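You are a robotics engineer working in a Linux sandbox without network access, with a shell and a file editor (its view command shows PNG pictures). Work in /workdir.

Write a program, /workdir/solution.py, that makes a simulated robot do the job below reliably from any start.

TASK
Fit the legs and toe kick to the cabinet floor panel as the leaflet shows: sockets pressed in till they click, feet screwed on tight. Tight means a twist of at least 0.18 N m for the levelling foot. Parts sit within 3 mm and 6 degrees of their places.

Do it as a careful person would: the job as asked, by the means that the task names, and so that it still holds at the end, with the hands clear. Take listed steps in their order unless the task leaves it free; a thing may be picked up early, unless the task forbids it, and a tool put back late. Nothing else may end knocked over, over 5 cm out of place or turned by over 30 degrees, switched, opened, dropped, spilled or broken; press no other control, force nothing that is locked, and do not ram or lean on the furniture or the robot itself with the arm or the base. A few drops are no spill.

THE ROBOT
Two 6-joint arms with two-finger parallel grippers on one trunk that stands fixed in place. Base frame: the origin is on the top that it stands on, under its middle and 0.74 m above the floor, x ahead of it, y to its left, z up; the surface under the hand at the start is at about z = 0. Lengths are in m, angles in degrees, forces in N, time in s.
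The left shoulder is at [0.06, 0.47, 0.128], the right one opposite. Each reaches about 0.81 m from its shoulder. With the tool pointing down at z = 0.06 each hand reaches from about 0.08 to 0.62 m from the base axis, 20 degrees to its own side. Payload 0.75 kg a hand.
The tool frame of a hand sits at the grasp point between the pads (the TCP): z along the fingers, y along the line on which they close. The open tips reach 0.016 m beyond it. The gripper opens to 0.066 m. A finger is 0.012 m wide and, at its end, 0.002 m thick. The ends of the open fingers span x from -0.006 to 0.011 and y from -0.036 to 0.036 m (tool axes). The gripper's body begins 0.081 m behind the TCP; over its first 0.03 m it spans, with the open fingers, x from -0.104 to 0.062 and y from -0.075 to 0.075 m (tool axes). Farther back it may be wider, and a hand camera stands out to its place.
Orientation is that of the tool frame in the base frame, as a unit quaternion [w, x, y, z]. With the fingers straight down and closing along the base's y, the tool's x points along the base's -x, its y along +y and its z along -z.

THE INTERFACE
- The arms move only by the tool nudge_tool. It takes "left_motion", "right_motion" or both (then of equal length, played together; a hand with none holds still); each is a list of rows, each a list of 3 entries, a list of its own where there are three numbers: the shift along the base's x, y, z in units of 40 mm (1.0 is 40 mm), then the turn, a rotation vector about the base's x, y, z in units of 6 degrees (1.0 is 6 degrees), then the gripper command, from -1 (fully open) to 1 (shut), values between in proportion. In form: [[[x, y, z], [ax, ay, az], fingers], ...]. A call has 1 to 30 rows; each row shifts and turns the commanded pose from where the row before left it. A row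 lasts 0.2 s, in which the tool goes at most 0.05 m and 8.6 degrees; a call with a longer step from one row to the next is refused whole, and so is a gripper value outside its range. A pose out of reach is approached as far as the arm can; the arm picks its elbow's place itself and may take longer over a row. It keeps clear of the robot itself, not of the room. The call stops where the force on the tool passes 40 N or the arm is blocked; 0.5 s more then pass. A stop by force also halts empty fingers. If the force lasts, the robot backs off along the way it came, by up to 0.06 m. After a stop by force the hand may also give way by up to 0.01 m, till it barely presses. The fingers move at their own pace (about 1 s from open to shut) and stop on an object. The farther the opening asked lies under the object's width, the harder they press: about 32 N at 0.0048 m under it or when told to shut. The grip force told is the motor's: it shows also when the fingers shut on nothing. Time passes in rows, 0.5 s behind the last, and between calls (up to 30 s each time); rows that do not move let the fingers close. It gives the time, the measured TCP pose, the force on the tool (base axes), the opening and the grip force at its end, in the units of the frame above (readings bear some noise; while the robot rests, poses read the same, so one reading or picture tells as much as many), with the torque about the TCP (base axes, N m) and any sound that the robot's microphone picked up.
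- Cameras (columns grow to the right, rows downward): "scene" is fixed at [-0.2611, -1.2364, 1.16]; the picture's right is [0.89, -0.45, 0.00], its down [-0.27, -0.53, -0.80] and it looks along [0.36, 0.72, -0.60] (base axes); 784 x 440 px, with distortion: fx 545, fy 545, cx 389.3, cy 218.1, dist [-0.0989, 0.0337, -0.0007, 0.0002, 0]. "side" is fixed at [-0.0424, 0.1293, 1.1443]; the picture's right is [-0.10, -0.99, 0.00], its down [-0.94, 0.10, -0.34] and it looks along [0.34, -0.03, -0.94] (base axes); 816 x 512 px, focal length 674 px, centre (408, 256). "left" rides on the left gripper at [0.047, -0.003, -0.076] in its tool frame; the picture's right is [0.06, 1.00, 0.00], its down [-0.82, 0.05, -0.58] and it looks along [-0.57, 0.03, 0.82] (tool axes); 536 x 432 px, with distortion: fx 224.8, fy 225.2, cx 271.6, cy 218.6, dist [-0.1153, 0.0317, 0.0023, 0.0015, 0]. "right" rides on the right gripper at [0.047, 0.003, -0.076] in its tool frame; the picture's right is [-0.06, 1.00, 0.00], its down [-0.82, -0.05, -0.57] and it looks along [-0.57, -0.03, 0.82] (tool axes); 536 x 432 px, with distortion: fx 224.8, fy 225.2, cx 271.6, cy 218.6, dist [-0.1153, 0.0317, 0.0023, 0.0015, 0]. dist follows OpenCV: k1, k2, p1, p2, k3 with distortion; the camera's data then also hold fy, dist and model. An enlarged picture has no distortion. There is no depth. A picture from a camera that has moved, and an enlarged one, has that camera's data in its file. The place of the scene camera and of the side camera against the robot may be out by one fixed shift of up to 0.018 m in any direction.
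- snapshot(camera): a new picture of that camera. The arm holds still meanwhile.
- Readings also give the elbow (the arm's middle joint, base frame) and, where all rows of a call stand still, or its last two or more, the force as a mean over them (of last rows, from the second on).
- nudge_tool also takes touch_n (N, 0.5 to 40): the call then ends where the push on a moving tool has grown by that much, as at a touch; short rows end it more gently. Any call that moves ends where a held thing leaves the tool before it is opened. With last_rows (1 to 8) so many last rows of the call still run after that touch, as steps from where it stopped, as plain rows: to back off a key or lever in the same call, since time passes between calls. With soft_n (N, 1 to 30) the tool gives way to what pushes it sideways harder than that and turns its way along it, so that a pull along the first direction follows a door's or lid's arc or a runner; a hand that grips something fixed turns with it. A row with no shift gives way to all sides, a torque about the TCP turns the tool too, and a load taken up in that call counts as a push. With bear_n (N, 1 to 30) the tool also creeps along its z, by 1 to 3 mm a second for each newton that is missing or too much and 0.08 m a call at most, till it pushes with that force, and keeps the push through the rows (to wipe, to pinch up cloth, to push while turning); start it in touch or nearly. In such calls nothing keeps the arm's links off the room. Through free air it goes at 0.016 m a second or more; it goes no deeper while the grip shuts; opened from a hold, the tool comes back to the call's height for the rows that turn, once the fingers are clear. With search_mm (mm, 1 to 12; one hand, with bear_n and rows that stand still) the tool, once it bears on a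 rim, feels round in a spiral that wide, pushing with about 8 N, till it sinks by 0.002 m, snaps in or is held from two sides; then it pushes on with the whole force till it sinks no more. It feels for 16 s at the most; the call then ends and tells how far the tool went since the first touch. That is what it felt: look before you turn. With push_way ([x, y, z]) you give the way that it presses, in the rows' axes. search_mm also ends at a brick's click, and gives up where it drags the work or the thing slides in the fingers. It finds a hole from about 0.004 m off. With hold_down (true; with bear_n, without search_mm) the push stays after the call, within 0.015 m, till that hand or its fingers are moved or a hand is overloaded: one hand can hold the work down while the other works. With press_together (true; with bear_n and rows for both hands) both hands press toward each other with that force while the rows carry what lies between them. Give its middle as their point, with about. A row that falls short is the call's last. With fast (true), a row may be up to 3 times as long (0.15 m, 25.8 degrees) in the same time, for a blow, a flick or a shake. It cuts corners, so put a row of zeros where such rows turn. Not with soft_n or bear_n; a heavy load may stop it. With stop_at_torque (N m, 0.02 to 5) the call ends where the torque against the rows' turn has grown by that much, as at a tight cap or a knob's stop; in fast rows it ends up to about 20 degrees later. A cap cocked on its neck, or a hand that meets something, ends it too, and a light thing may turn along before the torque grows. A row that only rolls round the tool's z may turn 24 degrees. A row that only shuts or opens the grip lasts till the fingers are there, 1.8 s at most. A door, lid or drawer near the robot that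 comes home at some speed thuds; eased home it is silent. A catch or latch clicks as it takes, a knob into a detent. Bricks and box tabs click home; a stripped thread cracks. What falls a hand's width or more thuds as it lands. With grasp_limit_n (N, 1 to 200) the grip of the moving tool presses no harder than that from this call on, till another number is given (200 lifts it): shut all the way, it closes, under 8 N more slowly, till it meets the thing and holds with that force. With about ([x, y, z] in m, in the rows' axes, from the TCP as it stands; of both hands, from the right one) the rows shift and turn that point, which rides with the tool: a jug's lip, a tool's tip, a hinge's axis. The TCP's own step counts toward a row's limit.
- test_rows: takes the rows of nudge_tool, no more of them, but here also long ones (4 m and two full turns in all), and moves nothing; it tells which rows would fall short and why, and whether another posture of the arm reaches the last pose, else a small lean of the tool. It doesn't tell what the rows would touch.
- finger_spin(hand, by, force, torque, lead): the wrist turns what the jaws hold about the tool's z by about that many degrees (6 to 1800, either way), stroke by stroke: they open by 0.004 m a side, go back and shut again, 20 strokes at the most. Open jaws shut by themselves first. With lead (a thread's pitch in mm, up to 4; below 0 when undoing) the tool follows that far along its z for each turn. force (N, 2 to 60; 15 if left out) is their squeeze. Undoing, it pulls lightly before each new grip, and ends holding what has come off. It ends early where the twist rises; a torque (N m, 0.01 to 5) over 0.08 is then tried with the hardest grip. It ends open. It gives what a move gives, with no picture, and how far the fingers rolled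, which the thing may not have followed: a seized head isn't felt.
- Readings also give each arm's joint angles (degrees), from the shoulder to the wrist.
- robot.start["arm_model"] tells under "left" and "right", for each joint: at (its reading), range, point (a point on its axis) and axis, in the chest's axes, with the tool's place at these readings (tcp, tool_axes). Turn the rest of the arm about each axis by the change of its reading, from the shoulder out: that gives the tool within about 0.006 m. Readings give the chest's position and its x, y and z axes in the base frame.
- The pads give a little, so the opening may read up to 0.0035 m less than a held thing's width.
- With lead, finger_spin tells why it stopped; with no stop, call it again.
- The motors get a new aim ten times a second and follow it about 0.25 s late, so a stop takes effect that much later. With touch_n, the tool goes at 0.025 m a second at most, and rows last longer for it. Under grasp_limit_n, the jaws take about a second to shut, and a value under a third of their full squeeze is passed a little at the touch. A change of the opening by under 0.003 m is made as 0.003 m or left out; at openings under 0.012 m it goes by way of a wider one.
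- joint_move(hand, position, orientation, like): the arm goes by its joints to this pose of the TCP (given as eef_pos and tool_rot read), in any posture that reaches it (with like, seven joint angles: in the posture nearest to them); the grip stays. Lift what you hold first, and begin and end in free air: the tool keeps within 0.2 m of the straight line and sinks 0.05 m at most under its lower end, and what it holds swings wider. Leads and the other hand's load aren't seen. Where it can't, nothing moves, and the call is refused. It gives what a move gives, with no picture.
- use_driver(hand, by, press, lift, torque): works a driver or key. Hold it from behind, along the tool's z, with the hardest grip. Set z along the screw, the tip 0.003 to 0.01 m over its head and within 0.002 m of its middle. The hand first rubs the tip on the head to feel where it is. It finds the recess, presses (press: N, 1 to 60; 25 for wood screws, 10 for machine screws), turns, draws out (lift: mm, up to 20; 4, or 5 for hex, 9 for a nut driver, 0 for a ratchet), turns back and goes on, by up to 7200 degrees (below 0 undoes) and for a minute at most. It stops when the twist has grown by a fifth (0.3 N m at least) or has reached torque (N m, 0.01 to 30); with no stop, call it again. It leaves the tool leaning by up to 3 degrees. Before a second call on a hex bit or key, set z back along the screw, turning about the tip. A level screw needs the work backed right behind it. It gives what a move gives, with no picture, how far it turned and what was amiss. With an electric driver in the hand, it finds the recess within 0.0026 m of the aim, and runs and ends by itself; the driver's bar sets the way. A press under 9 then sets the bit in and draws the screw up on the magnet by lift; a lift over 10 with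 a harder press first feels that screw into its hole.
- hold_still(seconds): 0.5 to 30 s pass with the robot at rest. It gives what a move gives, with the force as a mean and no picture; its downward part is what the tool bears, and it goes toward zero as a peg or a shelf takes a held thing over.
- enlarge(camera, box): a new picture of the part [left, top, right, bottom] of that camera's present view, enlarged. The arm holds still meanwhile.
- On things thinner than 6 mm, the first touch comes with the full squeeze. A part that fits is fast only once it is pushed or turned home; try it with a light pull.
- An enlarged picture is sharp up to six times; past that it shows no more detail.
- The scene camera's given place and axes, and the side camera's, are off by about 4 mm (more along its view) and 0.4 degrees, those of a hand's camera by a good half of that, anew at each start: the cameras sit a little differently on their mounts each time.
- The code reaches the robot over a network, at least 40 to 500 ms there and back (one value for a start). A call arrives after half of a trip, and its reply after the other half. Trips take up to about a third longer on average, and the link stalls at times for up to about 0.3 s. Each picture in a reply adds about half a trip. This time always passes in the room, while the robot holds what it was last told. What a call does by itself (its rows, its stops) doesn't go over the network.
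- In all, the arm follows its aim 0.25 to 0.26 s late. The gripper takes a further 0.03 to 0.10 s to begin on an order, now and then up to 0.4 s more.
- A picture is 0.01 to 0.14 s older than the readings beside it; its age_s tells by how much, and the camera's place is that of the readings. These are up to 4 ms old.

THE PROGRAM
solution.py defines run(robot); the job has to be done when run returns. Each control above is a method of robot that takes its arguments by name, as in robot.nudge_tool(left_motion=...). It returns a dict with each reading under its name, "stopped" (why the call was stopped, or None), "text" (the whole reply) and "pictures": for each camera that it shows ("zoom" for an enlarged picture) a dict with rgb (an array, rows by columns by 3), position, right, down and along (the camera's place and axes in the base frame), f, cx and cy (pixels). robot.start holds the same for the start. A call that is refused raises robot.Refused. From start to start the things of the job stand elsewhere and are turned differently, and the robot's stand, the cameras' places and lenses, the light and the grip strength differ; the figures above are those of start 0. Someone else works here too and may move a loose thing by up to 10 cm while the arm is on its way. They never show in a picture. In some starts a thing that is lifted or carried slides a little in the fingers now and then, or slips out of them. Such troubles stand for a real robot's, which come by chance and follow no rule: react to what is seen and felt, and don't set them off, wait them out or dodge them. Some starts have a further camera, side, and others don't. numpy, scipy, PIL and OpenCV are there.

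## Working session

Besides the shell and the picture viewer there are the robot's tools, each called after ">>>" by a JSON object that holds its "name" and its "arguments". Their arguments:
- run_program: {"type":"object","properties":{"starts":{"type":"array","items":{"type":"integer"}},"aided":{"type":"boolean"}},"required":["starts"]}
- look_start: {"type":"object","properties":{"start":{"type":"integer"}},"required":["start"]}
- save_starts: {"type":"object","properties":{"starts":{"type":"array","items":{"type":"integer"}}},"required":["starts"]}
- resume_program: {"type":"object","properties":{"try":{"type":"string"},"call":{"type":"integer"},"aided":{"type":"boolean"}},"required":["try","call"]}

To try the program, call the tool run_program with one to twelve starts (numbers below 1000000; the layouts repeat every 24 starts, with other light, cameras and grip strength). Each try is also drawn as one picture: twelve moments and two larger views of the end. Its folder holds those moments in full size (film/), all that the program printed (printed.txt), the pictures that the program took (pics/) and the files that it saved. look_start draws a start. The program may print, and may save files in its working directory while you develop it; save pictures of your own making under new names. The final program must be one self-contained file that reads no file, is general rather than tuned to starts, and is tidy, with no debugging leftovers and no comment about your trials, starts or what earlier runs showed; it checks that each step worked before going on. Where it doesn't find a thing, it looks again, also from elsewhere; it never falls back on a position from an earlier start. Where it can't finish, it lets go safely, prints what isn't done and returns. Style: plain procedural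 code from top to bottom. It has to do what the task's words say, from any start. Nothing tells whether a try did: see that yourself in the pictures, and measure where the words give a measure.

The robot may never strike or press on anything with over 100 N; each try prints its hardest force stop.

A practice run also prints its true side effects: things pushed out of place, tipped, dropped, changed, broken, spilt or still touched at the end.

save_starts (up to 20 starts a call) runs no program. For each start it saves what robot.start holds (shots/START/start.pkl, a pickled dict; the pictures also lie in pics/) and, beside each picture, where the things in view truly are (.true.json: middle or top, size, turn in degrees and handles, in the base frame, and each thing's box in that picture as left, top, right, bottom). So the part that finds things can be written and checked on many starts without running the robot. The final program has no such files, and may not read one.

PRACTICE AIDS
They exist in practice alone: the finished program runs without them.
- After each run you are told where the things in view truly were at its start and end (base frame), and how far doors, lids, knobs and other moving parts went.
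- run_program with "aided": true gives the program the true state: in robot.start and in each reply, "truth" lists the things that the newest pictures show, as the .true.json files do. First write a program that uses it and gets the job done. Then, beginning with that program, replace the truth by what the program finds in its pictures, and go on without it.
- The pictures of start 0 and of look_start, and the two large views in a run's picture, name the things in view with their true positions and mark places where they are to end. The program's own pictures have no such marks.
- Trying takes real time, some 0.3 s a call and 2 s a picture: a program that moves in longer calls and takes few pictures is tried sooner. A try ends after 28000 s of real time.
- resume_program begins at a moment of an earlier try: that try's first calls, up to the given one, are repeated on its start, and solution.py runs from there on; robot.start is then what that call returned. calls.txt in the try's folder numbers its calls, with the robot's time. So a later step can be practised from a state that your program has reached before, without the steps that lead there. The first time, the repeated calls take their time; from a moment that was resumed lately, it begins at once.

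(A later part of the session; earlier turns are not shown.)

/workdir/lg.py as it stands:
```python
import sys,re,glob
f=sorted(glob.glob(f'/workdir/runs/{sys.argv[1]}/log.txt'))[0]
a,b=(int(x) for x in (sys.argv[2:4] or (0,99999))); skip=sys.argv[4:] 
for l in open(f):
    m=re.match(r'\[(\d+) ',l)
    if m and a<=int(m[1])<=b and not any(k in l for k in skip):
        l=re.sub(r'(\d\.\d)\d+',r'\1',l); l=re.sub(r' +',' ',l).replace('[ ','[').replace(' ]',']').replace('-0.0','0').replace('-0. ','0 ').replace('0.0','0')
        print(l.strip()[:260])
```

>>> {"name": "run_program", "arguments": {"starts": [51,55,53,56,61,62,63,64,66,70,71,54]}}

```text
start 51: the program crashed; ended at 823 s after 461 calls; force stops 0; side effects: none; picture: runs/031_start51/film.png
truly, at the start (base frame, m): cabinet floor panel middle [0.341, -0.03, 0.009], turned -90.0 degrees; square leg middle [0.328, -0.534, 0.044], turned -78.0 degrees; square leg middle [0.228, -0.551, 0.044], turned -146.0 degrees; square leg middle [0.157, -0.147, 0.044], turned -103.0 degrees; square leg middle [0.467, -0.258, 0.044], turned 14.0 degrees; toe kick clip middle [0.211, 0.217, 0.015], turned -44.0 degrees; toe kick clip middle [0.592, 0.273, 0.015], turned 8.0 degrees; toe kick board middle [0.38, 0.37, 0.056], turned 0.0 degrees; leg socket middle [0.146, -0.058, 0.018], turned -123.0 degrees; levelling foot middle [0.051, -0.223, 0.018], turned -70.0 degrees; leg socket middle [0.361, 0.484, 0.018], turned -153.0 degrees; levelling foot middle [0.426, -0.395, 0.018], turned 79.0 degrees; leg socket middle [0.435, 0.193, 0.018], turned 65.0 degrees; levelling foot middle [0.296, -0.328, 0.018], turned -33.0 degrees; leg socket middle [0.313, 0.302, 0.018], turned -81.0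 degrees; levelling foot middle [0.248, -0.459, 0.018], turned 147.0 degrees
truly, at the end (base frame, m): cabinet floor panel middle [0.341, -0.03, 0.009], turned -90.0 degrees; square leg middle [0.243, 0.094, 0.068], turned 0.0 degrees; square leg middle [0.353, 0.096, 0.068], turned -90.0 degrees; square leg middle [0.243, -0.156, 0.068], turned -90.0 degrees; square leg middle [0.353, -0.155, 0.068], turned 90.0 degrees; toe kick clip middle [0.365, 0.096, 0.059], turned -90.0 degrees; toe kick clip middle [0.366, -0.155, 0.059], turned -90.0 degrees; toe kick board middle [0.38, 0.37, 0.056], turned 0.0 degrees; leg socket middle [0.244, -0.155, 0.027], turned 0.0 degrees; levelling foot middle [0.051, -0.223, 0.018], turned -70.0 degrees; leg socket middle [0.353, 0.095, 0.027], turned -180.0 degrees; levelling foot middle [0.426, -0.395, 0.018], turned 79.0 degrees; leg socket middle [0.243, 0.095, 0.027], turned 90.0 degrees; levelling foot middle [0.296, -0.328, 0.018], turned -33.0 degrees; leg socket middle [0.354, -0.155, 0.027], turned 90.0 degrees; levelling foot middle [0.248, -0.459, 0.018], turned 147.0 degrees
Traceback (most recent call last):
  File "solution.py", line 1725, in run
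    if world is None: return _run(robot)
                             ~~~~^^^^^^^
  File "solution.py", line 1648, in run
    stage(robot, world)
    ~~~~~^^^^^^^^^^^^^^
  File "solution.py", line 1631, in assemble
    if not carry_out(robot, world, kind):
           ~~~~~~~~~^^^^^^^^^^^^^^^^^^^^
  File "solution.py", line 1614, in carry_out
    bring(robot, world, undone)
    ~~~~~^^^^^^^^^^^^^^^^^^^^^^
  File "solution.py", line 1594, in bring
    if take(robot, world, arm, thing, grasp):
       ~~~~^^^^^^^^^^^^^^^^^^^^^^^^^^^^^^^^^
  File "solution.py", line 1305, in take
    if not approach(robot, world, arm, thing, grasp):
           ~~~~~~~~^^^^^^^^^^^^^^^^^^^^^^^^^^^^^^^^^
  File "solution.py", line 1290, in approach
    if not (locate(robot, world, arm, thing, STANDING) and as_planned()):
            ~~~~~~^^^^^^^^^^^^^^^^^^^^^^^^^^^^^^^^^^^^
  File "solution.py", line 1250, in locate
    forget(world, thing)
    ~~~~~~^^^^^^^^^^^^^^
  File "solution.py", line 1715, in forget
    if LOST[0]>5: raise SystemError('too many losses')
                  ^^^^^^^^^^^^^^^^^^^^^^^^^^^^^^^^^^^^
SystemError: too many losses

start 55: the program ran to its end; ended at 1200 s after 708 calls; force stops 0; side effects: none; picture: runs/031_start55/film.png
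truly, at the start (base frame, m): cabinet floor panel middle [0.34, 0.1, 0.009], turned -90.0 degrees; square leg middle [0.214, -0.351, 0.044], turned -178.0 degrees; square leg middle [0.355, -0.117, 0.044], turned -54.0 degrees; square leg middle [0.521, -0.07, 0.044], turned 44.0 degrees; square leg middle [0.467, -0.144, 0.044], turned -154.0 degrees; toe kick clip middle [0.263, 0.392, 0.015], turned 23.0 degrees; toe kick clip middle [0.521, 0.169, 0.015], turned -8.0 degrees; toe kick board middle [0.307, 0.662, 0.046], turned -165.0 degrees; leg socket middle [0.509, 0.45, 0.018], turned 171.0 degrees; levelling foot middle [0.356, -0.374, 0.018], turned 114.0 degrees; leg socket middle [0.238, 0.503, 0.018], turned -57.0 degrees; levelling foot middle [0.124, -0.063, 0.018], turned 62.0 degrees; leg socket middle [0.462, 0.365, 0.018], turned -114.0 degrees; levelling foot middle [0.477, -0.255, 0.018], turned 19.0 degrees; leg socket middle [0.129, 0.241, 0.018], turned -27.0 degrees; levelling foot middle [0.343, -0.223, 0.018], turned -16.0 degrees
truly, at the end (base frame, m): cabinet floor panel middle [0.338, 0.099, 0.009], turned -91.0 degrees; square leg middle [0.241, 0.226, 0.068], turned -90.0 degrees; square leg middle [0.349, -0.026, 0.068], turned -1.0 degrees; square leg middle [0.351, 0.223, 0.068], turned 91.0 degrees; square leg middle [0.238, -0.025, 0.068], turned -91.0 degrees; toe kick clip middle [0.364, 0.224, 0.059], turned -88.0 degrees; toe kick clip middle [0.361, -0.026, 0.059], turned -89.0 degrees; toe kick board middle [0.398, 0.099, 0.064], turned -91.0 degrees; leg socket middle [0.238, -0.025, 0.027], turned 89.0 degrees; levelling foot middle [0.356, -0.374, 0.018], turned 114.0 degrees; leg socket middle [0.242, 0.225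, 0.027], turned -91.0 degrees; levelling foot middle [0.124, -0.063, 0.018], turned 62.0 degrees; leg socket middle [0.348, -0.027, 0.027], turned 179.0 degrees; levelling foot middle [0.477, -0.255, 0.018], turned 19.0 degrees; leg socket middle [0.352, 0.223, 0.027], turned -1.0 degrees; levelling foot middle [0.343, -0.223, 0.018], turned -16.0 degrees
Not done: 1 of 1 of the part 'board'.
Not done: 4 of 4 of the part 'foot'.

start 53: the program ran to its end; ended at 1523 s after 764 calls; force stops 0; side effects: none; picture: runs/031_start53/film.png
truly, at the start (base frame, m): cabinet floor panel middle [0.354, 0.022, 0.009], turned -90.0 degrees; square leg middle [0.271, -0.322, 0.044], turned 119.0 degrees; square leg middle [0.533, -0.316, 0.044], turned 105.0 degrees; square leg middle [0.158, -0.081, 0.044], turned 54.0 degrees; square leg middle [0.089, -0.07, 0.044], turned -74.0 degrees; toe kick clip middle [0.273, 0.554, 0.015], turned -117.0 degrees; toe kick clip middle [0.538, 0.361, 0.015], turned -105.0 degrees; toe kick board middle [0.38, 0.47, 0.056], turned 0.0 degrees; leg socket middle [0.148, 0.073, 0.018], turned -161.0 degrees; levelling foot middle [0.452, -0.204, 0.018], turned 169.0 degrees; leg socket middle [0.07, 0.314, 0.018], turned -46.0 degrees; levelling foot middle [0.215, -0.207, 0.018], turned 106.0 degrees; leg socket middle [0.238, 0.322, 0.018], turned -2.0 degrees; levelling foot middle [0.187, -0.294, 0.018], turned 134.0 degrees; leg socket middle [0.325, 0.293, 0.018], turned -98.0 degrees; levelling foot middle [0.344, -0.265, 0.018], turned -27.0 degrees
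truly, at the end (base frame, m): cabinet floor panel middle [0.352, 0.023, 0.009], turned -89.0 degrees; square leg middle [0.256, -0.103, 0.068], turned 179.0 degrees; square leg middle [0.363, 0.148, 0.068], turned 90.0 degrees; square leg middle [0.366, -0.102, 0.068], turned -1.0 degrees; square leg middle [0.253, 0.147, 0.068], turned 180.0 degrees; toe kick clip middle [0.378, -0.102, 0.059], turned -90.0 degrees; toe kick clip middle [0.376, 0.148, 0.059], turned -91.0 degrees; toe kick board middle [0.411, 0.023, 0.064], turned -89.0 degrees; leg socket middle [0.366, -0.102, 0.027], turned -179.0 degrees; levelling foot middle [0.363, 0.148, 0.108], turned 123.0 degrees; leg socket middle [0.256, -0.103, 0.027], turned -89.0 degrees; levelling foot middle [0.253, 0.147, 0.108], turned -75.0 degrees; leg socket middle [0.363, 0.148, 0.027], turned 1.0 degrees; levelling foot middle [0.366, -0.102, 0.108], turned 133.0 degrees; leg socket middle [0.253, 0.147, 0.027], turned -89.0 degrees; levelling foot middle [0.256, -0.103, 0.108], turned -28.0 degrees

start 56: the program ran to its end; ended at 1140 s after 694 calls; force stops 2, the hardest at 41 N; side effects: none; picture: runs/031_start56/film.png
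truly, at the start (base frame, m): cabinet floor panel middle [0.336, 0.059, 0.009], turned -91.0 degrees; square leg middle [0.099, -0.021, 0.044], turned -92.0 degrees; square leg middle [0.16, -0.235, 0.044], turned -109.0 degrees; square leg middle [0.284, -0.192, 0.044], turned 88.0 degrees; square leg middle [0.429, -0.203, 0.044], turned 90.0 degrees; toe kick clip middle [0.46, 0.302, 0.015], turned -126.0 degrees; toe kick clip middle [0.504, 0.423, 0.015], turned 41.0 degrees; toe kick board middle [0.421, 0.56, 0.046], turned 168.0 degrees; leg socket middle [0.105, 0.127, 0.018], turned 60.0 degrees; levelling foot middle [0.606, -0.294, 0.018], turned 88.0 degrees; leg socket middle [0.317, 0.399, 0.018], turned -52.0 degrees; levelling foot middle [0.534, -0.148, 0.018], turned -24.0 degrees; leg socket middle [0.315, 0.282, 0.018], turned -85.0 degrees; levelling foot middle [0.301, -0.326, 0.018], turned 141.0 degrees; leg socket middle [0.104, 0.226, 0.018], turned 19.0 degrees; levelling foot middle [0.284, -0.432, 0.018], turned -165.0 degrees
truly, at the end (base frame, m): cabinet floor panel middle [0.336, 0.06, 0.009], turned -91.0 degrees; square leg middle [0.35, 0.185, 0.068], turned -90.0 degrees; square leg middle [0.235, -0.063, 0.068], turned -90.0 degrees; square leg middle [0.346, -0.065, 0.068], turned 91.0 degrees; square leg middle [0.24, 0.187, 0.068], turned 89.0 degrees; toe kick clip middle [0.363, 0.185, 0.059], turned -88.0 degrees; toe kick clip middle [0.358, -0.065, 0.059], turned -87.0 degrees; toe kick board middle [0.26, 0.014, 0.064], turned 44.0 degrees; leg socket middle [0.24, 0.187, 0.027], turned 89.0 degrees; levelling foot middle [0.606, -0.294, 0.018], turned 88.0 degrees; leg socket middle [0.236, -0.063, 0.027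], turned -91.0 degrees; levelling foot middle [0.534, -0.148, 0.018], turned -24.0 degrees; leg socket middle [0.35, 0.185, 0.027], turned -91.0 degrees; levelling foot middle [0.301, -0.326, 0.018], turned 141.0 degrees; leg socket middle [0.346, -0.065, 0.027], turned -1.0 degrees; levelling foot middle [0.284, -0.432, 0.018], turned -165.0 degrees
Not done: 1 of 1 of the part 'board'.
Not done: 4 of 4 of the part 'foot'.

start 61: the program ran to its end; ended at 1465 s after 724 calls; force stops 0; side effects: none; picture: runs/031_start61/film.png
truly, at the start (base frame, m): cabinet floor panel middle [0.366, 0.01, 0.009], turned -89.0 degrees; square leg middle [0.153, 0.051, 0.044], turned 22.0 degrees; square leg middle [0.16, -0.362, 0.044], turned -85.0 degrees; square leg middle [0.097, -0.337, 0.044], turned 150.0 degrees; square leg middle [0.305, -0.328, 0.044], turned -122.0 degrees; toe kick clip middle [0.534, 0.249, 0.015], turned -161.0 degrees; toe kick clip middle [0.236, 0.265, 0.015], turned -142.0 degrees; toe kick board middle [0.38, 0.47, 0.056], turned 0.0 degrees; leg socket middle [0.62, 0.281, 0.018], turned 90.0 degrees; levelling foot middle [0.264, -0.237, 0.018], turned 113.0 degrees; leg socket middle [0.482, 0.59, 0.018], turned -51.0 degrees; levelling foot middle [0.373, -0.253, 0.018], turned 109.0 degrees; leg socket middle [0.372, 0.367, 0.018], turned 154.0 degrees; levelling foot middle [0.478, -0.251, 0.018], turned -22.0 degrees; leg socket middle [0.062, 0.296, 0.018], turned 102.0 degrees; levelling foot middle [0.146, -0.065, 0.018], turned 136.0 degrees
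truly, at the end (base frame, m): cabinet floor panel middle [0.365, 0.011, 0.009], turned -89.0 degrees; square leg middle [0.264, 0.135, 0.068], turned 1.0 degrees; square leg middle [0.374, 0.137, 0.068], turned -179.0 degrees; square leg middle [0.378, -0.114, 0.068], turned 179.0 degrees; square leg middle [0.268, -0.116, 0.068], turned -89.0 degrees; toe kick clip middle [0.39, -0.114, 0.059], turned -91.0 degrees; toe kick clip middle [0.387, 0.137, 0.059], turned -89.0 degrees; toe kick board middle [0.274, 0.048, 0.064], turned -44.0 degrees; leg socket middle [0.268, -0.115, 0.027], turned 1.0 degrees; levelling foot middle [0.264, -0.237, 0.018], turned 113.0 degrees; leg socket middle [0.375, 0.136, 0.027], turned -89.0 degrees; levelling foot middle [0.373, -0.253, 0.018], turned 109.0 degrees; leg socket middle [0.378, -0.114, 0.027], turned 91.0 degrees; levelling foot middle [0.478, -0.251, 0.018], turned -22.0 degrees; leg socket middle [0.265, 0.135, 0.027], turned -179.0 degrees; levelling foot middle [0.146, -0.065, 0.018], turned 136.0 degrees
Not done: 1 of 1 of the part 'board'.
Not done: 4 of 4 of the part 'foot'.

start 62: the program ran to its end; ended at 1207 s after 658 calls; force stops 0; side effects: none; picture: runs/031_start62/film.png
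truly, at the start (base frame, m): cabinet floor panel middle [0.266, 0.06, 0.009], turned 0.0 degrees; square leg middle [0.058, -0.299, 0.044], turned 66.0 degrees; square leg middle [0.31, -0.185, 0.044], turned 86.0 degrees; square leg middle [0.539, -0.312, 0.044], turned 101.0 degrees; square leg middle [0.266, -0.242, 0.044], turned 18.0 degrees; toe kick clip middle [0.481, 0.222, 0.015], turned 169.0 degrees; toe kick clip middle [0.467, 0.562, 0.015], turned 122.0 degrees; toe kick board middle [0.38, 0.47, 0.056], turned 0.0 degrees; leg socket middle [0.281, 0.273, 0.018], turned 39.0 degrees; levelling foot middle [0.159, -0.195, 0.018], turned 88.0 degrees; leg socket middle [0.132, 0.308, 0.018], turned -62.0 degrees; levelling foot middle [0.487, -0.393, 0.018], turned 93.0 degrees; leg socket middle [0.302, 0.377, 0.018], turned 178.0 degrees; levelling foot middle [0.268, -0.372, 0.018], turned -95.0 degrees; leg socket middle [0.277, 0.562, 0.018], turned 68.0 degrees; levelling foot middle [0.465, -0.207, 0.018], turned -170.0 degrees
truly, at the end (base frame, m): cabinet floor panel middle [0.266, 0.06, 0.009], turned 0.0 degrees; square leg middle [0.39, -0.039, 0.068], turned 89.0 degrees; square leg middle [0.391, 0.071, 0.068], turned 89.0 degrees; square leg middle [0.141, -0.038, 0.068], turned 179.0 degrees; square leg middle [0.141, 0.072, 0.068], turned 88.0 degrees; toe kick clip middle [0.141, 0.085, 0.059], turned -1.0 degrees; toe kick clip middle [0.391, 0.084, 0.059], turned -1.0 degrees; toe kick board middle [0.267, 0.12, 0.064], turned 0.0 degrees; leg socket middle [0.141, 0.072, 0.027], turned 0.0 degrees; levelling foot middle [0.141, 0.072, 0.108], turned 87.0 degrees; leg socket middle [0.141, -0.038, 0.027], turned -90.0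 degrees; levelling foot middle [0.141, -0.038, 0.108], turned -176.0 degrees; leg socket middle [0.391, 0.071, 0.027], turned 180.0 degrees; levelling foot middle [0.391, 0.071, 0.108], turned -141.0 degrees; leg socket middle [0.391, -0.039, 0.027], turned 90.0 degrees; levelling foot middle [0.39, -0.039, 0.108], turned -173.0 degrees

start 63: the program ran to its end; ended at 1250 s after 752 calls; force stops 0; side effects: none; picture: runs/031_start63/film.png
truly, at the start (base frame, m): cabinet floor panel middle [0.335, 0.018, 0.009], turned -91.0 degrees; square leg middle [0.32, -0.224, 0.044], turned -54.0 degrees; square leg middle [0.229, -0.215, 0.044], turned 11.0 degrees; square leg middle [0.528, -0.08, 0.044], turned -115.0 degrees; square leg middle [0.261, -0.304, 0.044], turned 146.0 degrees; toe kick clip middle [0.405, 0.304, 0.015], turned -164.0 degrees; toe kick clip middle [0.578, 0.398, 0.015], turned -110.0 degrees; toe kick board middle [0.38, 0.47, 0.056], turned 0.0 degrees; leg socket middle [0.27, 0.302, 0.018], turned -135.0 degrees; levelling foot middle [0.266, -0.442, 0.018], turned -144.0 degrees; leg socket middle [0.138, 0.256, 0.018], turned 140.0 degrees; levelling foot middle [0.157, -0.307, 0.018], turned 65.0 degrees; leg socket middle [0.037, 0.28, 0.018], turned 178.0 degrees; levelling foot middle [0.449, -0.302, 0.018], turned 83.0 degrees; leg socket middle [0.329, 0.562, 0.018], turned -124.0 degrees; levelling foot middle [0.345, -0.449, 0.018], turned 0.0 degrees
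truly, at the end (base frame, m): cabinet floor panel middle [0.334, 0.017, 0.009], turned -91.0 degrees; square leg middle [0.233, -0.108, 0.068], turned -1.0 degrees; square leg middle [0.237, 0.143, 0.068], turned -1.0 degrees; square leg middle [0.347, 0.141, 0.068], turned 178.0 degrees; square leg middle [0.344, -0.109, 0.068], turned 178.0 degrees; toe kick clip middle [0.36, 0.14, 0.059], turned -93.0 degrees; toe kick clip middle [0.356, -0.11, 0.059], turned -93.0 degrees; toe kick board middle [0.392, 0.013, 0.064], turned -91.0 degrees; leg socket middle [0.238, 0.143, 0.027], turned 179.0 degrees; levelling foot middle [0.266, -0.442, 0.018], turned -144.0 degrees; leg socket middle [0.348, 0.141, 0.027], turned 179.0 degrees; levelling foot middle [0.157, -0.307, 0.018], turned 65.0 degrees; leg socket middle [0.234, -0.107, 0.027], turned 179.0 degrees; levelling foot middle [0.449, -0.302, 0.018], turned 83.0 degrees; leg socket middle [0.344, -0.109, 0.027], turned 179.0 degrees; levelling foot middle [0.345, -0.449, 0.018], turned 0.0 degrees
Not done: 1 of 1 of the part 'board'.
Not done: 4 of 4 of the part 'foot'.

start 64: the program crashed; ended at 720 s after 458 calls; force stops 0; side effects: none; picture: runs/031_start64/film.png
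truly, at the start (base frame, m): cabinet floor panel middle [0.315, 0.15, 0.009], turned -90.0 degrees; square leg middle [0.419, -0.107, 0.044], turned 23.0 degrees; square leg middle [0.177, -0.105, 0.044], turned -79.0 degrees; square leg middle [0.5, -0.123, 0.044], turned -20.0 degrees; square leg middle [0.353, -0.334, 0.044], turned 92.0 degrees; toe kick clip middle [0.414, 0.405, 0.015], turned -37.0 degrees; toe kick clip middle [0.608, 0.443, 0.015], turned -48.0 degrees; toe kick board middle [0.38, 0.57, 0.056], turned 0.0 degrees; leg socket middle [0.104, 0.293, 0.018], turned 126.0 degrees; levelling foot middle [0.247, -0.27, 0.018], turned 98.0 degrees; leg socket middle [0.291, 0.658, 0.018], turned -158.0 degrees; levelling foot middle [0.361, -0.206, 0.018], turned 21.0 degrees; leg socket middle [0.528, 0.664, 0.018], turned 113.0 degrees; levelling foot middle [0.26, -0.119, 0.018], turned -14.0 degrees; leg socket middle [0.287, 0.435, 0.018], turned -75.0 degrees; levelling foot middle [0.098, -0.16, 0.018], turned -65.0 degrees
truly, at the end (base frame, m): cabinet floor panel middle [0.313, 0.151, 0.009], turned -91.0 degrees; square leg middle [0.323, 0.026, 0.068], turned 89.0 degrees; square leg middle [0.326, 0.276, 0.068], turned 0.0 degrees; square leg middle [0.216, 0.277, 0.068], turned -1.0 degrees; square leg middle [0.213, 0.027, 0.068], turned 179.0 degrees; toe kick clip middle [0.338, 0.276, 0.059], turned -90.0 degrees; toe kick clip middle [0.608, 0.443, 0.015], turned -48.0 degrees; toe kick board middle [0.38, 0.57, 0.056], turned 0.0 degrees; leg socket middle [0.326, 0.276, 0.027], turned 179.0 degrees; levelling foot middle [0.247, -0.27, 0.018], turned 98.0 degrees; leg socket middle [0.323, 0.026, 0.027], turned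 179.0 degrees; levelling foot middle [0.361, -0.206, 0.018], turned 21.0 degrees; leg socket middle [0.213, 0.027, 0.027], turned 89.0 degrees; levelling foot middle [0.26, -0.119, 0.018], turned -14.0 degrees; leg socket middle [0.216, 0.277, 0.027], turned -91.0 degrees; levelling foot middle [0.098, -0.16, 0.018], turned -65.0 degrees
Traceback (most recent call last):
  File "solution.py", line 1725, in run
    if world is None: return _run(robot)
                             ~~~~^^^^^^^
  File "solution.py", line 1648, in run
    stage(robot, world)
    ~~~~~^^^^^^^^^^^^^^
  File "solution.py", line 1631, in assemble
    if not carry_out(robot, world, kind):
           ~~~~~~~~~^^^^^^^^^^^^^^^^^^^^
  File "solution.py", line 1614, in carry_out
    bring(robot, world, undone)
    ~~~~~^^^^^^^^^^^^^^^^^^^^^^
  File "solution.py", line 1590, in bring
    forget(world, loose[0])
    ~~~~~~^^^^^^^^^^^^^^^^^
  File "solution.py", line 1715, in forget
    if LOST[0]>5: raise SystemError('too many losses')
                  ^^^^^^^^^^^^^^^^^^^^^^^^^^^^^^^^^^^^
SystemError: too many losses

start 66: the program ran to its end; ended at 864 s after 486 calls; force stops 0; side effects: none; picture: runs/031_start66/film.png
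truly, at the start (base frame, m): cabinet floor panel middle [0.329, 0.129, 0.009], turned -90.0 degrees; square leg middle [0.245, -0.222, 0.044], turned -162.0 degrees; square leg middle [0.431, -0.088, 0.044], turned 28.0 degrees; square leg middle [0.149, -0.187, 0.044], turned -24.0 degrees; square leg middle [0.342, -0.201, 0.044], turned -120.0 degrees; toe kick clip middle [0.429, 0.682, 0.015], turned 41.0 degrees; toe kick clip middle [0.433, 0.431, 0.015], turned 155.0 degrees; toe kick board middle [0.38, 0.57, 0.056], turned 0.0 degrees; leg socket middle [0.302, 0.362, 0.018], turned -21.0 degrees; levelling foot middle [0.159, -0.264, 0.018], turned 129.0 degrees; leg socket middle [0.239, 0.443, 0.018], turned 87.0 degrees; levelling foot middle [0.258, -0.327, 0.018], turned 23.0 degrees; leg socket middle [0.024, 0.247, 0.018], turned -147.0 degrees; levelling foot middle [0.277, -0.103, 0.018], turned -52.0 degrees; leg socket middle [0.324, 0.455, 0.018], turned -106.0 degrees; levelling foot middle [0.486, -0.203, 0.018], turned -96.0 degrees
truly, at the end (base frame, m): cabinet floor panel middle [0.328, 0.128, 0.009], turned -90.0 degrees; square leg middle [0.23, 0.253, 0.068], turned 90.0 degrees; square leg middle [0.341, 0.253, 0.068], turned 91.0 degrees; square leg middle [0.23, 0.003, 0.068], turned 0.0 degrees; square leg middle [0.341, 0.003, 0.068], turned -90.0 degrees; toe kick clip middle [0.354, 0.253, 0.059], turned -89.0 degrees; toe kick clip middle [0.354, 0.004, 0.059], turned -90.0 degrees; toe kick board middle [0.389, 0.128, 0.064], turned -90.0 degrees; leg socket middle [0.23, 0.003, 0.027], turned -90.0 degrees; levelling foot middle [0.159, -0.264, 0.018], turned 129.0 degrees; leg socket middle [0.34, 0.003, 0.027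], turned 90.0 degrees; levelling foot middle [0.258, -0.327, 0.018], turned 23.0 degrees; leg socket middle [0.231, 0.253, 0.027], turned -90.0 degrees; levelling foot middle [0.277, -0.103, 0.018], turned -52.0 degrees; leg socket middle [0.341, 0.253, 0.027], turned 180.0 degrees; levelling foot middle [0.486, -0.203, 0.018], turned -96.0 degrees
Not done: 1 of 1 of the part 'board'.
Not done: 4 of 4 of the part 'foot'.

start 70: the program ran to its end; ended at 1430 s after 708 calls; force stops 0; side effects: none; picture: runs/031_start70/film.png
truly, at the start (base frame, m): cabinet floor panel middle [0.323, 0.048, 0.009], turned 88.0 degrees; square leg middle [0.514, -0.147, 0.044], turned 120.0 degrees; square leg middle [0.275, -0.287, 0.044], turned 119.0 degrees; square leg middle [0.389, -0.184, 0.044], turned 144.0 degrees; square leg middle [0.179, -0.376, 0.044], turned -93.0 degrees; toe kick clip middle [0.454, 0.264, 0.015], turned 84.0 degrees; toe kick clip middle [0.342, 0.285, 0.015], turned 147.0 degrees; toe kick board middle [0.38, 0.47, 0.056], turned 0.0 degrees; leg socket middle [0.282, 0.57, 0.018], turned -8.0 degrees; levelling foot middle [0.357, -0.48, 0.018], turned -33.0 degrees; leg socket middle [0.139, 0.301, 0.018], turned 67.0 degrees; levelling foot middle [0.027, -0.133, 0.018], turned -112.0 degrees; leg socket middle [0.255, 0.289, 0.018], turned -84.0 degrees; levelling foot middle [0.426, -0.351, 0.018], turned -87.0 degrees; leg socket middle [0.309, 0.379, 0.018], turned -100.0 degrees; levelling foot middle [0.311, -0.199, 0.018], turned -30.0 degrees
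truly, at the end (base frame, m): cabinet floor panel middle [0.325, 0.049, 0.009], turned 88.0 degrees; square leg middle [0.427, 0.171, 0.068], turned -93.0 degrees; square leg middle [0.309, -0.076, 0.068], turned 177.0 degrees; square leg middle [0.419, -0.079, 0.068], turned 176.0 degrees; square leg middle [0.316, 0.174, 0.068], turned -3.0 degrees; toe kick clip middle [0.296, -0.075, 0.059], turned 86.0 degrees; toe kick clip middle [0.304, 0.175, 0.059], turned 86.0 degrees; toe kick board middle [0.245, 0.051, 0.064], turned -92.0 degrees; leg socket middle [0.419, -0.079, 0.027], turned 178.0 degrees; levelling foot middle [0.309, -0.076, 0.108], turned 9.0 degrees; leg socket middle [0.426, 0.171, 0.027], turned 88.0 degrees; levelling foot middle [0.427, 0.17, 0.108], turned -70.0 degrees; leg socket middle [0.316, 0.174, 0.027], turned -92.0 degrees; levelling foot middle [0.419, -0.079, 0.108], turned -45.0 degrees; leg socket middle [0.309, -0.076, 0.027], turned -92.0 degrees; levelling foot middle [0.316, 0.174, 0.108], turned 8.0 degrees

start 71: the program ran to its end; ended at 1154 s after 660 calls; force stops 0; side effects: none; picture: runs/031_start71/film.png
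truly, at the start (base frame, m): cabinet floor panel middle [0.375, 0.056, 0.009], turned -98.0 degrees; square leg middle [0.372, -0.248, 0.044], turned 171.0 degrees; square leg middle [0.241, -0.388, 0.044], turned -53.0 degrees; square leg middle [0.175, -0.155, 0.044], turned -33.0 degrees; square leg middle [0.533, -0.17, 0.044], turned -9.0 degrees; toe kick clip middle [0.558, 0.341, 0.015], turned -23.0 degrees; toe kick clip middle [0.453, 0.31, 0.015], turned 47.0 degrees; toe kick board middle [0.38, 0.47, 0.056], turned 0.0 degrees; leg socket middle [0.272, 0.294, 0.018], turned -107.0 degrees; levelling foot middle [0.043, -0.259, 0.018], turned 62.0 degrees; leg socket middle [0.101, 0.301, 0.018], turned 69.0 degrees; levelling foot middle [0.449, -0.206, 0.018], turned 13.0 degrees; leg socket middle [0.136, 0.172, 0.018], turned -110.0 degrees; levelling foot middle [0.231, -0.297, 0.018], turned -169.0 degrees; leg socket middle [0.363, 0.367, 0.018], turned 25.0 degrees; levelling foot middle [0.403, -0.43, 0.018], turned -73.0 degrees
truly, at the end (base frame, m): cabinet floor panel middle [0.375, 0.055, 0.009], turned -98.0 degrees; square leg middle [0.404, 0.177, 0.068], turned -99.0 degrees; square leg middle [0.371, -0.071, 0.068], turned -8.0 degrees; square leg middle [0.261, -0.055, 0.068], turned -8.0 degrees; square leg middle [0.296, 0.192, 0.068], turned -8.0 degrees; toe kick clip middle [0.416, 0.175, 0.059], turned -100.0 degrees; toe kick clip middle [0.383, -0.073, 0.059], turned -100.0 degrees; toe kick board middle [0.434, 0.045, 0.064], turned -97.0 degrees; leg socket middle [0.37, -0.07, 0.027], turned 172.0 degrees; levelling foot middle [0.043, -0.259, 0.018], turned 62.0 degrees; leg socket middle [0.404, 0.178, 0.027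], turned 82.0 degrees; levelling foot middle [0.449, -0.206, 0.018], turned 13.0 degrees; leg socket middle [0.261, -0.055, 0.027], turned -98.0 degrees; levelling foot middle [0.231, -0.297, 0.018], turned -169.0 degrees; leg socket middle [0.295, 0.193, 0.027], turned -8.0 degrees; levelling foot middle [0.403, -0.43, 0.018], turned -73.0 degrees
Not done: 1 of 1 of the part 'board'.
Not done: 4 of 4 of the part 'foot'.

start 54: the program ran to its end; ended at 992 s after 487 calls; force stops 0; side effects: none; picture: runs/031_start54/film.png
truly, at the start (base frame, m): cabinet floor panel middle [0.345, 0.022, 0.009], turned 92.0 degrees; square leg middle [0.09, -0.274, 0.044], turned 159.0 degrees; square leg middle [0.524, -0.193, 0.044], turned -27.0 degrees; square leg middle [0.163, -0.189, 0.044], turned -13.0 degrees; square leg middle [0.526, -0.25, 0.044], turned 175.0 degrees; toe kick clip middle [0.126, 0.15, 0.015], turned -17.0 degrees; toe kick clip middle [0.472, 0.28, 0.015], turned -115.0 degrees; toe kick board middle [0.38, 0.47, 0.056], turned 0.0 degrees; leg socket middle [0.368, 0.344, 0.018], turned 156.0 degrees; levelling foot middle [0.331, -0.283, 0.018], turned -161.0 degrees; leg socket middle [0.237, 0.378, 0.018], turned 173.0 degrees; levelling foot middle [0.199, -0.388, 0.018], turned -8.0 degrees; leg socket middle [0.341, 0.246, 0.018], turned -16.0 degrees; levelling foot middle [0.423, -0.222, 0.018], turned -21.0 degrees; leg socket middle [0.183, 0.276, 0.018], turned 127.0 degrees; levelling foot middle [0.491, -0.345, 0.018], turned -3.0 degrees
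truly, at the end (base frame, m): cabinet floor panel middle [0.345, 0.022, 0.009], turned 92.0 degrees; square leg middle [0.447, -0.1, 0.068], turned 92.0 degrees; square leg middle [0.439, 0.15, 0.068], turned 92.0 degrees; square leg middle [0.336, -0.104, 0.068], turned 2.0 degrees; square leg middle [0.33, 0.147, 0.068], turned -178.0 degrees; toe kick clip middle [0.126, 0.15, 0.015], turned -17.0 degrees; toe kick clip middle [0.472, 0.28, 0.015], turned -115.0 degrees; toe kick board middle [0.38, 0.47, 0.056], turned 0.0 degrees; leg socket middle [0.337, -0.103, 0.027], turned 92.0 degrees; levelling foot middle [0.331, -0.283, 0.018], turned -161.0 degrees; leg socket middle [0.33, 0.147, 0.027], turned -178.0 degrees; levelling foot middle [0.199, -0.388, 0.018], turned -8.0 degrees; leg socket middle [0.44, 0.15, 0.027], turned 2.0 degrees; levelling foot middle [0.423, -0.222, 0.018], turned -21.0 degrees; leg socket middle [0.447, -0.1, 0.027], turned 92.0 degrees; levelling foot middle [0.491, -0.345, 0.018], turned -3.0 degrees
Not done: 1 of 4 of the part 'leg'.
Not done: 2 of 2 of the part 'clip'.
Not done: 1 of 1 of the part 'board'.
Not done: 4 of 4 of the part 'foot'.
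```

```bash
cd /workdir; for s in 51 55 66; do echo == $s; grep -E 'lost|failed|dropped|sweep|look again|no plan|seated board|across|plan board|inserted board' runs/031_start$s/log.txt | cut -c1-260 | head -30; done
```

```text
== 51
[67 158] lost socket [ 0.15 -0.06 -0.  ]
[67 158] look again at [ 0.15 -0.06 -0.  ]
[201 380] lost leg [ 0.16 -0.15 -0.  ]
[201 380] look again at [ 0.16 -0.15 -0.  ]
[420 704] plan board 10.5 6.3 left 0 [0.38 0.39 0.01] [ 0.28 -0.03  0.02]
[423 714]   across 0.91 [-0.96 -0.38 -0.14 -0.09  0.02  0.  ] [0.86 0.78 0.78 0.91 0.82 0.76 0.75] 
[425 719] lost board [0.38 0.39 0.01]
[425 719] look again at [0.38 0.39 0.  ]
[432 735] plan board 10.6 6.3 left 0 [0.38 0.39 0.01] [ 0.28 -0.03  0.02]
[435 749]   across 0.92 [ 0.53  0.62  0.23 -0.09  0.    0.15] [0.82 0.83 0.82 0.92 0.76 0.78 0.75] 
[437 754] lost board [0.38 0.39 0.01]
[437 754] look again at [0.38 0.39 0.  ]
[444 770] plan board 10.6 6.3 left 0 [0.38 0.39 0.01] [ 0.28 -0.03  0.02]
[447 784]   across 0.97 [ 0.37  0.27  0.   -0.05  0.01  0.2 ] [0.85 0.81 0.78 0.97 0.82 0.76 0.78] 
[449 788] lost board [0.38 0.39 0.01]
[449 788] look again at [0.38 0.39 0.  ]
[456 805] plan board 10.6 6.3 left 0 [0.38 0.39 0.01] [ 0.28 -0.03  0.02]
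[459 818]   across 1.0 [ 0.18  0.46 -0.2   0.    0.03  0.08] [0.91 0.86 0.84 1.   0.83 0.8  0.82] 
[461 823] lost board [0.38 0.39 0.01]
== 55
[346 577] no plan clip
[346 577] lost clip [ 0.51  0.16 -0.  ]
[346 577] look again at [ 0.51  0.16 -0.  ]
[410 683] plan board 2.7 2.7 left 0 [0.3  0.66 0.  ] [0.41 0.1  0.02]
[413 695]   across 1.32 [ 1.92 -0.46 -1.8  -0.06 -0.04 -0.08] [1.05 1.04 1.05 1.32 1.32 1.07 1.08] 
[440 736]   inserted board True True -0.2 misses 0 force 7
[444 744]   across 1.51 [  0.46   1.81  -1.86   0.27  -0.14 179.99] [1.28 1.22 1.37 1.51 1.51 1.18 1.2 ] 
[444 744] plan board 4.6 inf left 0 [0.41 0.1  0.02] [0.41 0.1  0.02]
[446 747]   across 1.39 [ 0.32 -0.17 -0.45 -0.1  -0.11 -0.06] [1.1  1.09 1.38 1.38 1.39 1.09 1.13] 
[448 752] plan board 4.3 40.9 left 0 [0.41 0.1  0.02] [0.41 0.1  0.02]
[450 758]   across 1.39 [  3.07   0.48  -0.27   0.11  -0.18 179.95] [1.14 1.13 1.14 1.39 1.39 1.12 1.12] 
[450 758] plan board 4.4 inf left 0 [0.41 0.1  0.02] [0.41 0.1  0.02]
[452 761]   across 1.48 [ 0.24  0.1  -0.19 -0.07 -0.09 -0.  ] [1.2  1.19 1.48 1.48 1.48 1.22 1.24] 
[474 796]   inserted board True True -1.0 misses 0 force 5
[478 804]   across 1.15 [  -4.69    1.74   -0.64   -0.02   -0.13 -179.6 ] [0.95 0.91 1.15 1.13 0.91 0.92 0.91] 
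[478 804] plan board 5.5 inf left 0 [0.41 0.11 0.02] [0.41 0.1  0.02]
[480 807]   across 1.13 [ 0.06  0.03 -0.2   0.06  0.03 -0.01] [0.88 0.89 1.11 1.13 1.13 0.87 0.89] 
[485 817]   failed to fit
[486 819] lost board [0.41 0.1  0.1 ]
[486 819] checkpoint dropped
[486 819] look again at [0.41 0.1  0.  ]
[493 836] plan board 10.4 inf left 0 [0.41 0.1  0.02] [0.41 0.1  0.02]
[495 846]   across 1.11 [ 1.38 -0.31 -0.53  0.18 -0.08  0.09] [0.88 0.9  0.88 1.1  1.11 0.88 0.91] 
[518 884]   inserted board True True -1.6 misses 0 force 7
[522 892]   across 1.51 [  -0.83    1.04   -0.34   -0.22    0.1  -179.99] [1.29 1.24 1.51 1.51 1.51 1.2  1.22] 
[522 892] plan board 10.5 inf left 0 [0.41 0.1  0.02] [0.41 0.1  0.02]
[524 895]   across 1.49 [-0.    0.03  0.07 -0.06 -0.15  0.02] [1.18 1.19 1.49 1.49 1.49 1.21 1.27] 
[553 939]   inserted board True True -1.1 misses 0 force 6
[557 947]   across 1.24 [ -3.02   2.28  -0.3    0.04   0.2  179.97] [1.01 1.01 1.24 1.24 1.01 1.   1.  ] 
[557 947] plan board 11.1 inf left 0 [0.41 0.1  0.02] [0.41 0.1  0.02]
== 66
[66 145] look again at [ 0.15 -0.19 -0.  ]
[388 640] plan board 2.4 2.4 left 0 [0.38 0.58 0.01] [0.4  0.13 0.02]
[390 647]   across 1.16 [ -0.74   0.45   0.35  -0.01  -0.06 179.89] [0.92 0.91 1.16 1.16 1.03 0.86 0.88] 
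[390 647] plan board 2.7 2.7 left 0 [0.38 0.58 0.01] [0.4  0.13 0.02]
[392 649]   across 1.13 [-0.48  0.35  0.1   0.   -0.03  0.07] [0.92 0.9  1.12 1.12 1.13 0.95 0.94] 
[415 684]   inserted board True True -0.4 misses 0 force 6
[419 694]   across 0.78 [ -8.02  -1.01   1.21  -0.    -0.   179.06] [0.6  0.57 0.78 0.66 0.56 0.56 0.58] 
[421 697]   across 0.73 [ -8.52  -1.17   1.94  -0.01   0.   179.02] [0.57 0.56 0.73 0.65 0.56 0.57 0.53] 
[421 697] lost board [0.4  0.13 0.02]
[421 697] look again at [0.4  0.13 0.  ]
[428 715] plan board 6.4 9.4 left 0 [0.4  0.13 0.02] [0.4  0.13 0.02]
[430 725]   across 1.39 [ 0.37 -0.   -0.56  0.14 -0.03  0.06] [0.71 0.71 0.71 1.39 0.96 0.78 1.13] 
[449 757]   inserted board True True -0.3 misses 0 force 4
[453 766]   across 0.98 [  -0.21   -0.86    1.3    -0.08   -0.3  -179.93] [0.82 0.79 0.98 0.97 0.96 0.75 0.76] 
[453 766] plan board 4.5 7.5 left 0 [0.4  0.13 0.02] [0.4  0.13 0.02]
[455 769]   across 1.13 [ 0.6  -0.62 -2.51 -0.5  -0.04 -0.14] [0.66 0.65 0.84 1.08 1.13 0.68 0.72] 
[457 776] plan board 4.6 7.8 left 0 [0.4  0.13 0.02] [0.4  0.13 0.02]
[459 784]   across 1.05 [  -0.92    1.15    0.68   -0.02    0.02 -179.55] [0.87 0.82 1.05 1.05 0.79 0.81 0.81] 
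[459 784] plan board 4.3 7.3 left 0 [0.4  0.13 0.02] [0.4  0.13 0.02]
[461 788]   across 1.2 [ 0.5  -0.43 -1.99 -0.48 -0.02 -0.17] [0.76 0.88 1.08 1.14 1.2  0.74 0.76] 
[463 795] plan board 4.6 7.8 left 0 [0.4  0.13 0.02] [0.4  0.13 0.02]
[465 802]   across 1.07 [   0.41    1.16    0.92   -0.02    0.02 -179.53] [0.85 0.84 1.07 1.07 1.05 0.8  0.82] 
[465 802] plan board 4.3 7.3 left 0 [0.4  0.13 0.02] [0.4  0.13 0.02]
[467 806]   across 1.2 [ 0.61 -0.38 -1.95 -0.38 -0.02 -0.28] [0.91 0.94 1.06 1.2  1.19 0.94 0.86] 
[469 813] plan board 5.1 8.3 left 0 [0.4  0.13 0.02] [0.4  0.13 0.02]
[471 820]   across 1.06 [ -2.13   1.61   1.87   0.    -0.01 179.55] [0.86 0.83 1.04 1.06 0.95 0.79 0.81] 
[471 820] plan board 4.3 7.3 left 0 [0.4  0.13 0.02] [0.4  0.13 0.02]
[473 824]   across 1.21 [ 0.72 -0.4  -1.88 -0.44  0.   -0.25] [0.94 0.89 1.06 1.2  1.21 0.96 0.75] 
[475 831] plan board 5.0 8.2 left 0 [0.4  0.13 0.02] [0.4  0.13 0.02]
[477 839]   across 1.05 [  1.2    2.05   2.39   0.     0.13 179.77] [0.84 0.83 0.85 1.05 1.04 0.81 0.82] 
```

```bash
cd /workdir && python lg.py runs/031_start51 420 426 | cut -c1-250; ls runs/031_start51 | grep '^o' | tr '\n' ' '; echo; for s in 54 64; do echo == $s; grep -E 'lost|failed|dropped|sweep|look again|no plan|seated leg|plan clip|plan leg|inserted leg' runs/031_start$s/log.txt | cut -c1-200 | head -34; done
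```

```text
o067_close.png o086_close.png o112_close.png o139_close.png o201_close.png o210_close.png o268_close.png o314_close.png o373_close.png o379_close.png o423_across.png o425_close.png o435_across.png o437_close.png o447_across.png o449_close.png o459_across.png o461_close.png 
== 54
[193 351] plan leg 0.0 0.0 right 0 [ 0.17 -0.19 -0.  ] [ 0.34 -0.1   0.02]
[211 378]   inserted leg True True -0.1 misses 0 force 8
[215 382]   seated leg 0 True [-0.43 -0.75 -0.11  0.01 -0.05 -0.17] None
[215 382] plan leg 0.2 0.2 right 0 [ 0.09 -0.27 -0.  ] [ 0.45 -0.1   0.02]
[233 410]   inserted leg True True 0.1 misses 0 force 5
[237 414]   seated leg 2 True [-0.99  0.04  0.42 -0.07 -0.02 -0.06] None
[237 414] plan leg inf 3.1 right 0 [ 0.53 -0.25  0.  ] [ 0.18 -0.03  0.  ]
[249 438] plan leg 0.0 0.0 left 0 [ 0.18 -0.02 -0.  ] [0.33 0.15 0.02]
[260 463]   failed to fit
[261 464] lost leg [0.33 0.15 0.16]
[261 464] checkpoint dropped
[261 464] look again at [0.33 0.15 0.  ]
[268 482] sweep again
[305 558] look again at [0.33 0.15 0.03]
[312 580] look again at [0.44 0.15 0.02]
[318 598] look again at [-0.05 -0.49  0.  ]
[321 611] look again at [0.33 0.8  0.  ]
[329 636] sweep again
[366 711] look again at [0.44 0.16 0.02]
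[373 734] look again at [-0.05  0.14 -0.  ]
[380 753] look again at [ 0.75 -0.66 -0.  ]
[389 780] sweep again
[424 854] look again at [0.33 0.15 0.02]
[431 877] look again at [0.44 0.15 0.02]
[437 895] look again at [0.54 0.8  0.  ]
[444 916] plan leg inf 3.2 right 0 [ 0.53 -0.19  0.  ] [ 0.18 -0.03  0.  ]
[458 944] plan leg 0.0 0.0 left 0 [ 0.18 -0.02 -0.  ] [0.44 0.15 0.02]
[480 982]   inserted leg True True -0.3 misses 0 force 8
[484 986]   seated leg 3 True [-0.66  0.2  -0.46  0.01  0.03  0.23] None
== 64
[69 156] lost socket [0.3  0.43 0.  ]
[69 156] look again at [0.3  0.43 0.  ]
[263 411] plan leg 0.0 0.0 right 0 [ 0.35 -0.34 -0.  ] [0.22 0.02 0.02]
[284 443]   inserted leg True True 0.9 misses 0 force 5
[288 446]   seated leg 3 True [ 0.07 -0.13  0.69 -0.12 -0.05 -0.1 ] None
[288 446] plan leg 0.4 0.4 right 0 [ 0.42 -0.11 -0.  ] [0.33 0.02 0.02]
[315 485]   inserted leg True True 0.1 misses 0 force 8
[319 488]   seated leg 1 True [-0.49 -0.13 -0.06 -0.06 -0.06 -0.02] None
[319 488] plan leg 1.2 1.2 left 8 [ 0.18 -0.11  0.  ] [0.34 0.27 0.02]
[340 522]   inserted leg True True 1.0 misses 0 force 12
[344 524]   seated leg 0 True [-0.4   0.58  0.34 -0.05  0.02  0.21] None
[344 524] plan leg inf 3.3 right 0 [ 0.5  -0.13 -0.  ] [ 0.18 -0.05  0.  ]
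[361 553] plan leg 0.0 0.0 left 0 [ 0.18 -0.05  0.  ] [0.23 0.27 0.02]
[387 592]   inserted leg True True 0.8 misses 1 force 17
[391 595]   seated leg 2 True [ 0.02 -0.01  0.39  0.1  -0.12 -0.14] None
[391 595] plan clip 0.1 0.1 left 0 [0.42 0.39 0.  ] [0.34 0.27 0.04]
[430 645] no plan clip
[430 645] lost clip [ 0.61  0.43 -0.  ]
[430 645] look again at [ 0.61  0.43 -0.  ]
[437 662] no plan clip
[437 662] lost clip [0.61 0.43 0.  ]
[437 662] look again at [0.61 0.43 0.  ]
[444 681] no plan clip
[444 681] lost clip [0.61 0.43 0.  ]
[444 681] look again at [0.61 0.43 0.  ]
[451 700] no plan clip
[451 700] lost clip [ 0.61  0.43 -0.  ]
[451 700] look again at [ 0.61  0.43 -0.  ]
[458 720] no plan clip
[458 720] lost clip [ 0.61  0.43 -0.  ]Traceback (most recent call last):
  File "/workdir/lg.py", line 2, in <module>
    f=sorted(glob.glob(f'/workdir/runs/{sys.argv[1]}/log.txt'))[0]
      ~~~~~~~~~~~~~~~~~~~~~~~~~~~~~~~~~~~~~~~~~~~~~~~~~~~~~~~~~^^^
IndexError: list index out of range
```

```bash
cd /workdir && cat mont.py pic.py vw.py lg.py; ls runs/031_start66 | grep '^o' | tr '\n' ' '
```

```text
import sys, cv2, numpy as np
def mont(files, out, cols=3, w=None, label=True):
    ims=[cv2.imread(f) if isinstance(f,str) else f for f in files]
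    W=w or max(i.shape[1] for i in ims)
    ims2=[]
    for f,i in zip(files,ims):
        if w or i.shape[1]!=W: i=cv2.resize(i,(W,int(i.shape[0]*W/i.shape[1])),interpolation=cv2.INTER_AREA)
        i=i.copy()
        if label and isinstance(f,str): cv2.putText(i,f.split('/')[-1][:-4],(4,14),0,0.5,(0,255,255),1)
        ims2.append(i)
    H=max(i.shape[0] for i in ims2)
    rows=(len(ims2)+cols-1)//cols
    o=np.zeros((rows*H,cols*W,3),np.uint8)
    for k,i in enumerate(ims2):
        o[k//cols*H:k//cols*H+i.shape[0],k%cols*W:k%cols*W+W]=i
    cv2.imwrite(out,o)
if __name__=='__main__':
    a=sys.argv[1:]
    mont(a[2:], 'v/a.png', int(a[0]), int(a[1]) or None)
"""pic(run, call) -> file of the picture taken by that call"""
import glob
def pic(run,call):
    d=f'/workdir/runs/{run}'; n=[int(l.split()[0]) for l in open(d+'/calls.txt') if 'enlarge' in l]
    return sorted(glob.glob(d+'/pics/*_zoom.png'))[n.index(call)]
if __name__=='__main__':
    import sys; print(*[pic(sys.argv[1],int(c)) for c in sys.argv[2:]])
import json,glob,re,pickle,cv2,numpy as np
import solution as S
from solution import *
from pic import pic
S.log=lambda *a: None
S.save=lambda *a: None
def ck(run,call,after=False):
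    ns=sorted(int(re.search(r'ck(\d+)',f)[1]) for f in glob.glob(f'/workdir/runs/{run}/ck*.pkl'))
    n=min(x for x in ns if x>=call) if after else max(x for x in ns if x<=call)
    return pickle.load(open(f'/workdir/runs/{run}/ck{n}.pkl','rb'))
def view(run,call,world,gap,name=None):
    f=pic(run,call); p=json.load(open(f[:-3]+'json')); rgb=cv2.imread(f)[:,:,::-1].copy()
    T=camera_pose(p)
    if name is None:
        name=min(world['arms'],key=lambda a:norm(T[:3,3]-a['shoulder']))['name']
    arm=[a for a in world['arms'] if a['name']==name][0]
    arm['readings']=inverse(arm|{'shoulder':arm['given_shoulder']},T@inv(arm['given_mount'])); arm['gap']=gap*MM
    return aligned({'rgb':rgb,'f':p['f'],'centre':np.array([p['cx'],p['cy']]),'arm':arm,'readings':arm['readings'],'fingers':fingers(gap*MM)})
def events(run,pat):
    out=[];arm=None
    for l in open(f'/workdir/runs/{run}/log.txt'):
        m=re.search(r'\] (plan \w+ \S+ \S+|strokes) (left|right)',l)
        if m: arm=m[2]
        if re.search(pat,l): out.append((int(l[1:].split()[0]),arm,l))
    return out
import sys,re,glob
f=sorted(glob.glob(f'/workdir/runs/{sys.argv[1]}/log.txt'))[0]
a,b=(int(x) for x in (sys.argv[2:4] or (0,99999))); skip=sys.argv[4:] 
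for l in open(f):
    m=re.match(r'\[(\d+) ',l)
    if m and a<=int(m[1])<=b and not any(k in l for k in skip):
        l=re.sub(r'(\d\.\d)\d+',r'\1',l); l=re.sub(r' +',' ',l).replace('[ ','[').replace(' ]',']').replace('-0.0','0').replace('-0. ','0 ').replace('0.0','0')
        print(l.strip()[:260])
o390_across.png o392_across.png o419_across.png o421_across.png o430_across.png o453_across.png o455_across.png o457_close.png o459_across.png o461_across.png o463_close.png o465_across.png o467_across.png o469_close.png o471_across.png o473_across.png o475_close.png o477_across.png o479_across.png o481_close.png o483_across.png 
```

```bash
cd /workdir && python lg.py 031_start51 420 426; echo; python lg.py 031_start54 249 268 '  in '; python mont.py 3 536 runs/031_start51/o423_across.png runs/031_start51/o425_close.png runs/031_start66/o390_across.png runs/031_start66/o419_across.png runs/031_start66/o453_across.png runs/031_start66/o455_across.png
```

```text
[420 704] panel True 1.0 0.6 [-1.5 -0.4 0.1 0 0 0] [0.4 0.2 0.5 0.1 0.1 0.2]
[420 704] seated clip 1 True [1.3 -0.5 -1.0 0 0 -0.5] None
[420 704] checkpoint loop
[420 704] checkpoint loop
[420 704] plan board 10.5 6.3 left 0 [0.3 0.3 0] [0.2 0 0]
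[423 714] across 0.9 [-0.9 -0.3 -0.1 0 0 0.] [0.8 0.7 0.7 0.9 0.8 0.7 0.7]
[425 719] seen board 0.7 [0.6 0.3 0.4 0 0 0] 0.7
[425 719] lost board [0.3 0.3 0]
[425 719] look again at [0.3 0.3 0.]

[249 438] left leg 0.9 [-0.6 -0.3 -0.3 0 0 -0.3] 0.9
[249 438] checkpoint loop
[249 438] plan leg 0 0 left 0 [0.1 0 -0.] [0.3 0.1 0]
[252 449] seen leg 1.0 [0.8 -0.6 0.6 0 0 0.5] 1.0
[254 452] settle [-1.7 0.1 0.5] [0 0 0] [0.3 0.5 0.3 0 0 0.2]
[255 453] settle [-1.0 -0.6 2.1] [-0.1 -0.1 0] [0.3 0.5 0 0 0 -0.2]
[256 454] settle [0.1 -1.7 1.7] [-0.5 -0.2 -0.1] [0.3 -0.5 -0.3 0 0 0.1]
[257 456] settle [-0.2 2.8 0.2] [0.5 0 -0.1] [0.2 -0.5 0 0 0 -0.2]
[258 457] settle [0.1 -0.1 -0.1] [-0.2 -0.1 0.2] [0.2 -0.4 -0.1 0 0 0]
[259 458] gap 28.8 [-0.1 0.1 0.3 0.2 0.1 -0.2]
[260 463] failed to fit
[261 464] call nudge_tool {} | heard: thud
[261 464] lost leg [0.3 0.1 0.1]
[261 464] checkpoint dropped
[261 464] look again at [0.3 0.1 0.]
[268 482] found [('leg', np.float64(0.4), [0.3, 0.1, 0]), ('leg', np.float64(0.2), [0.4, 0.1, 0])] missing ['leg']
[268 482] sweep again
```

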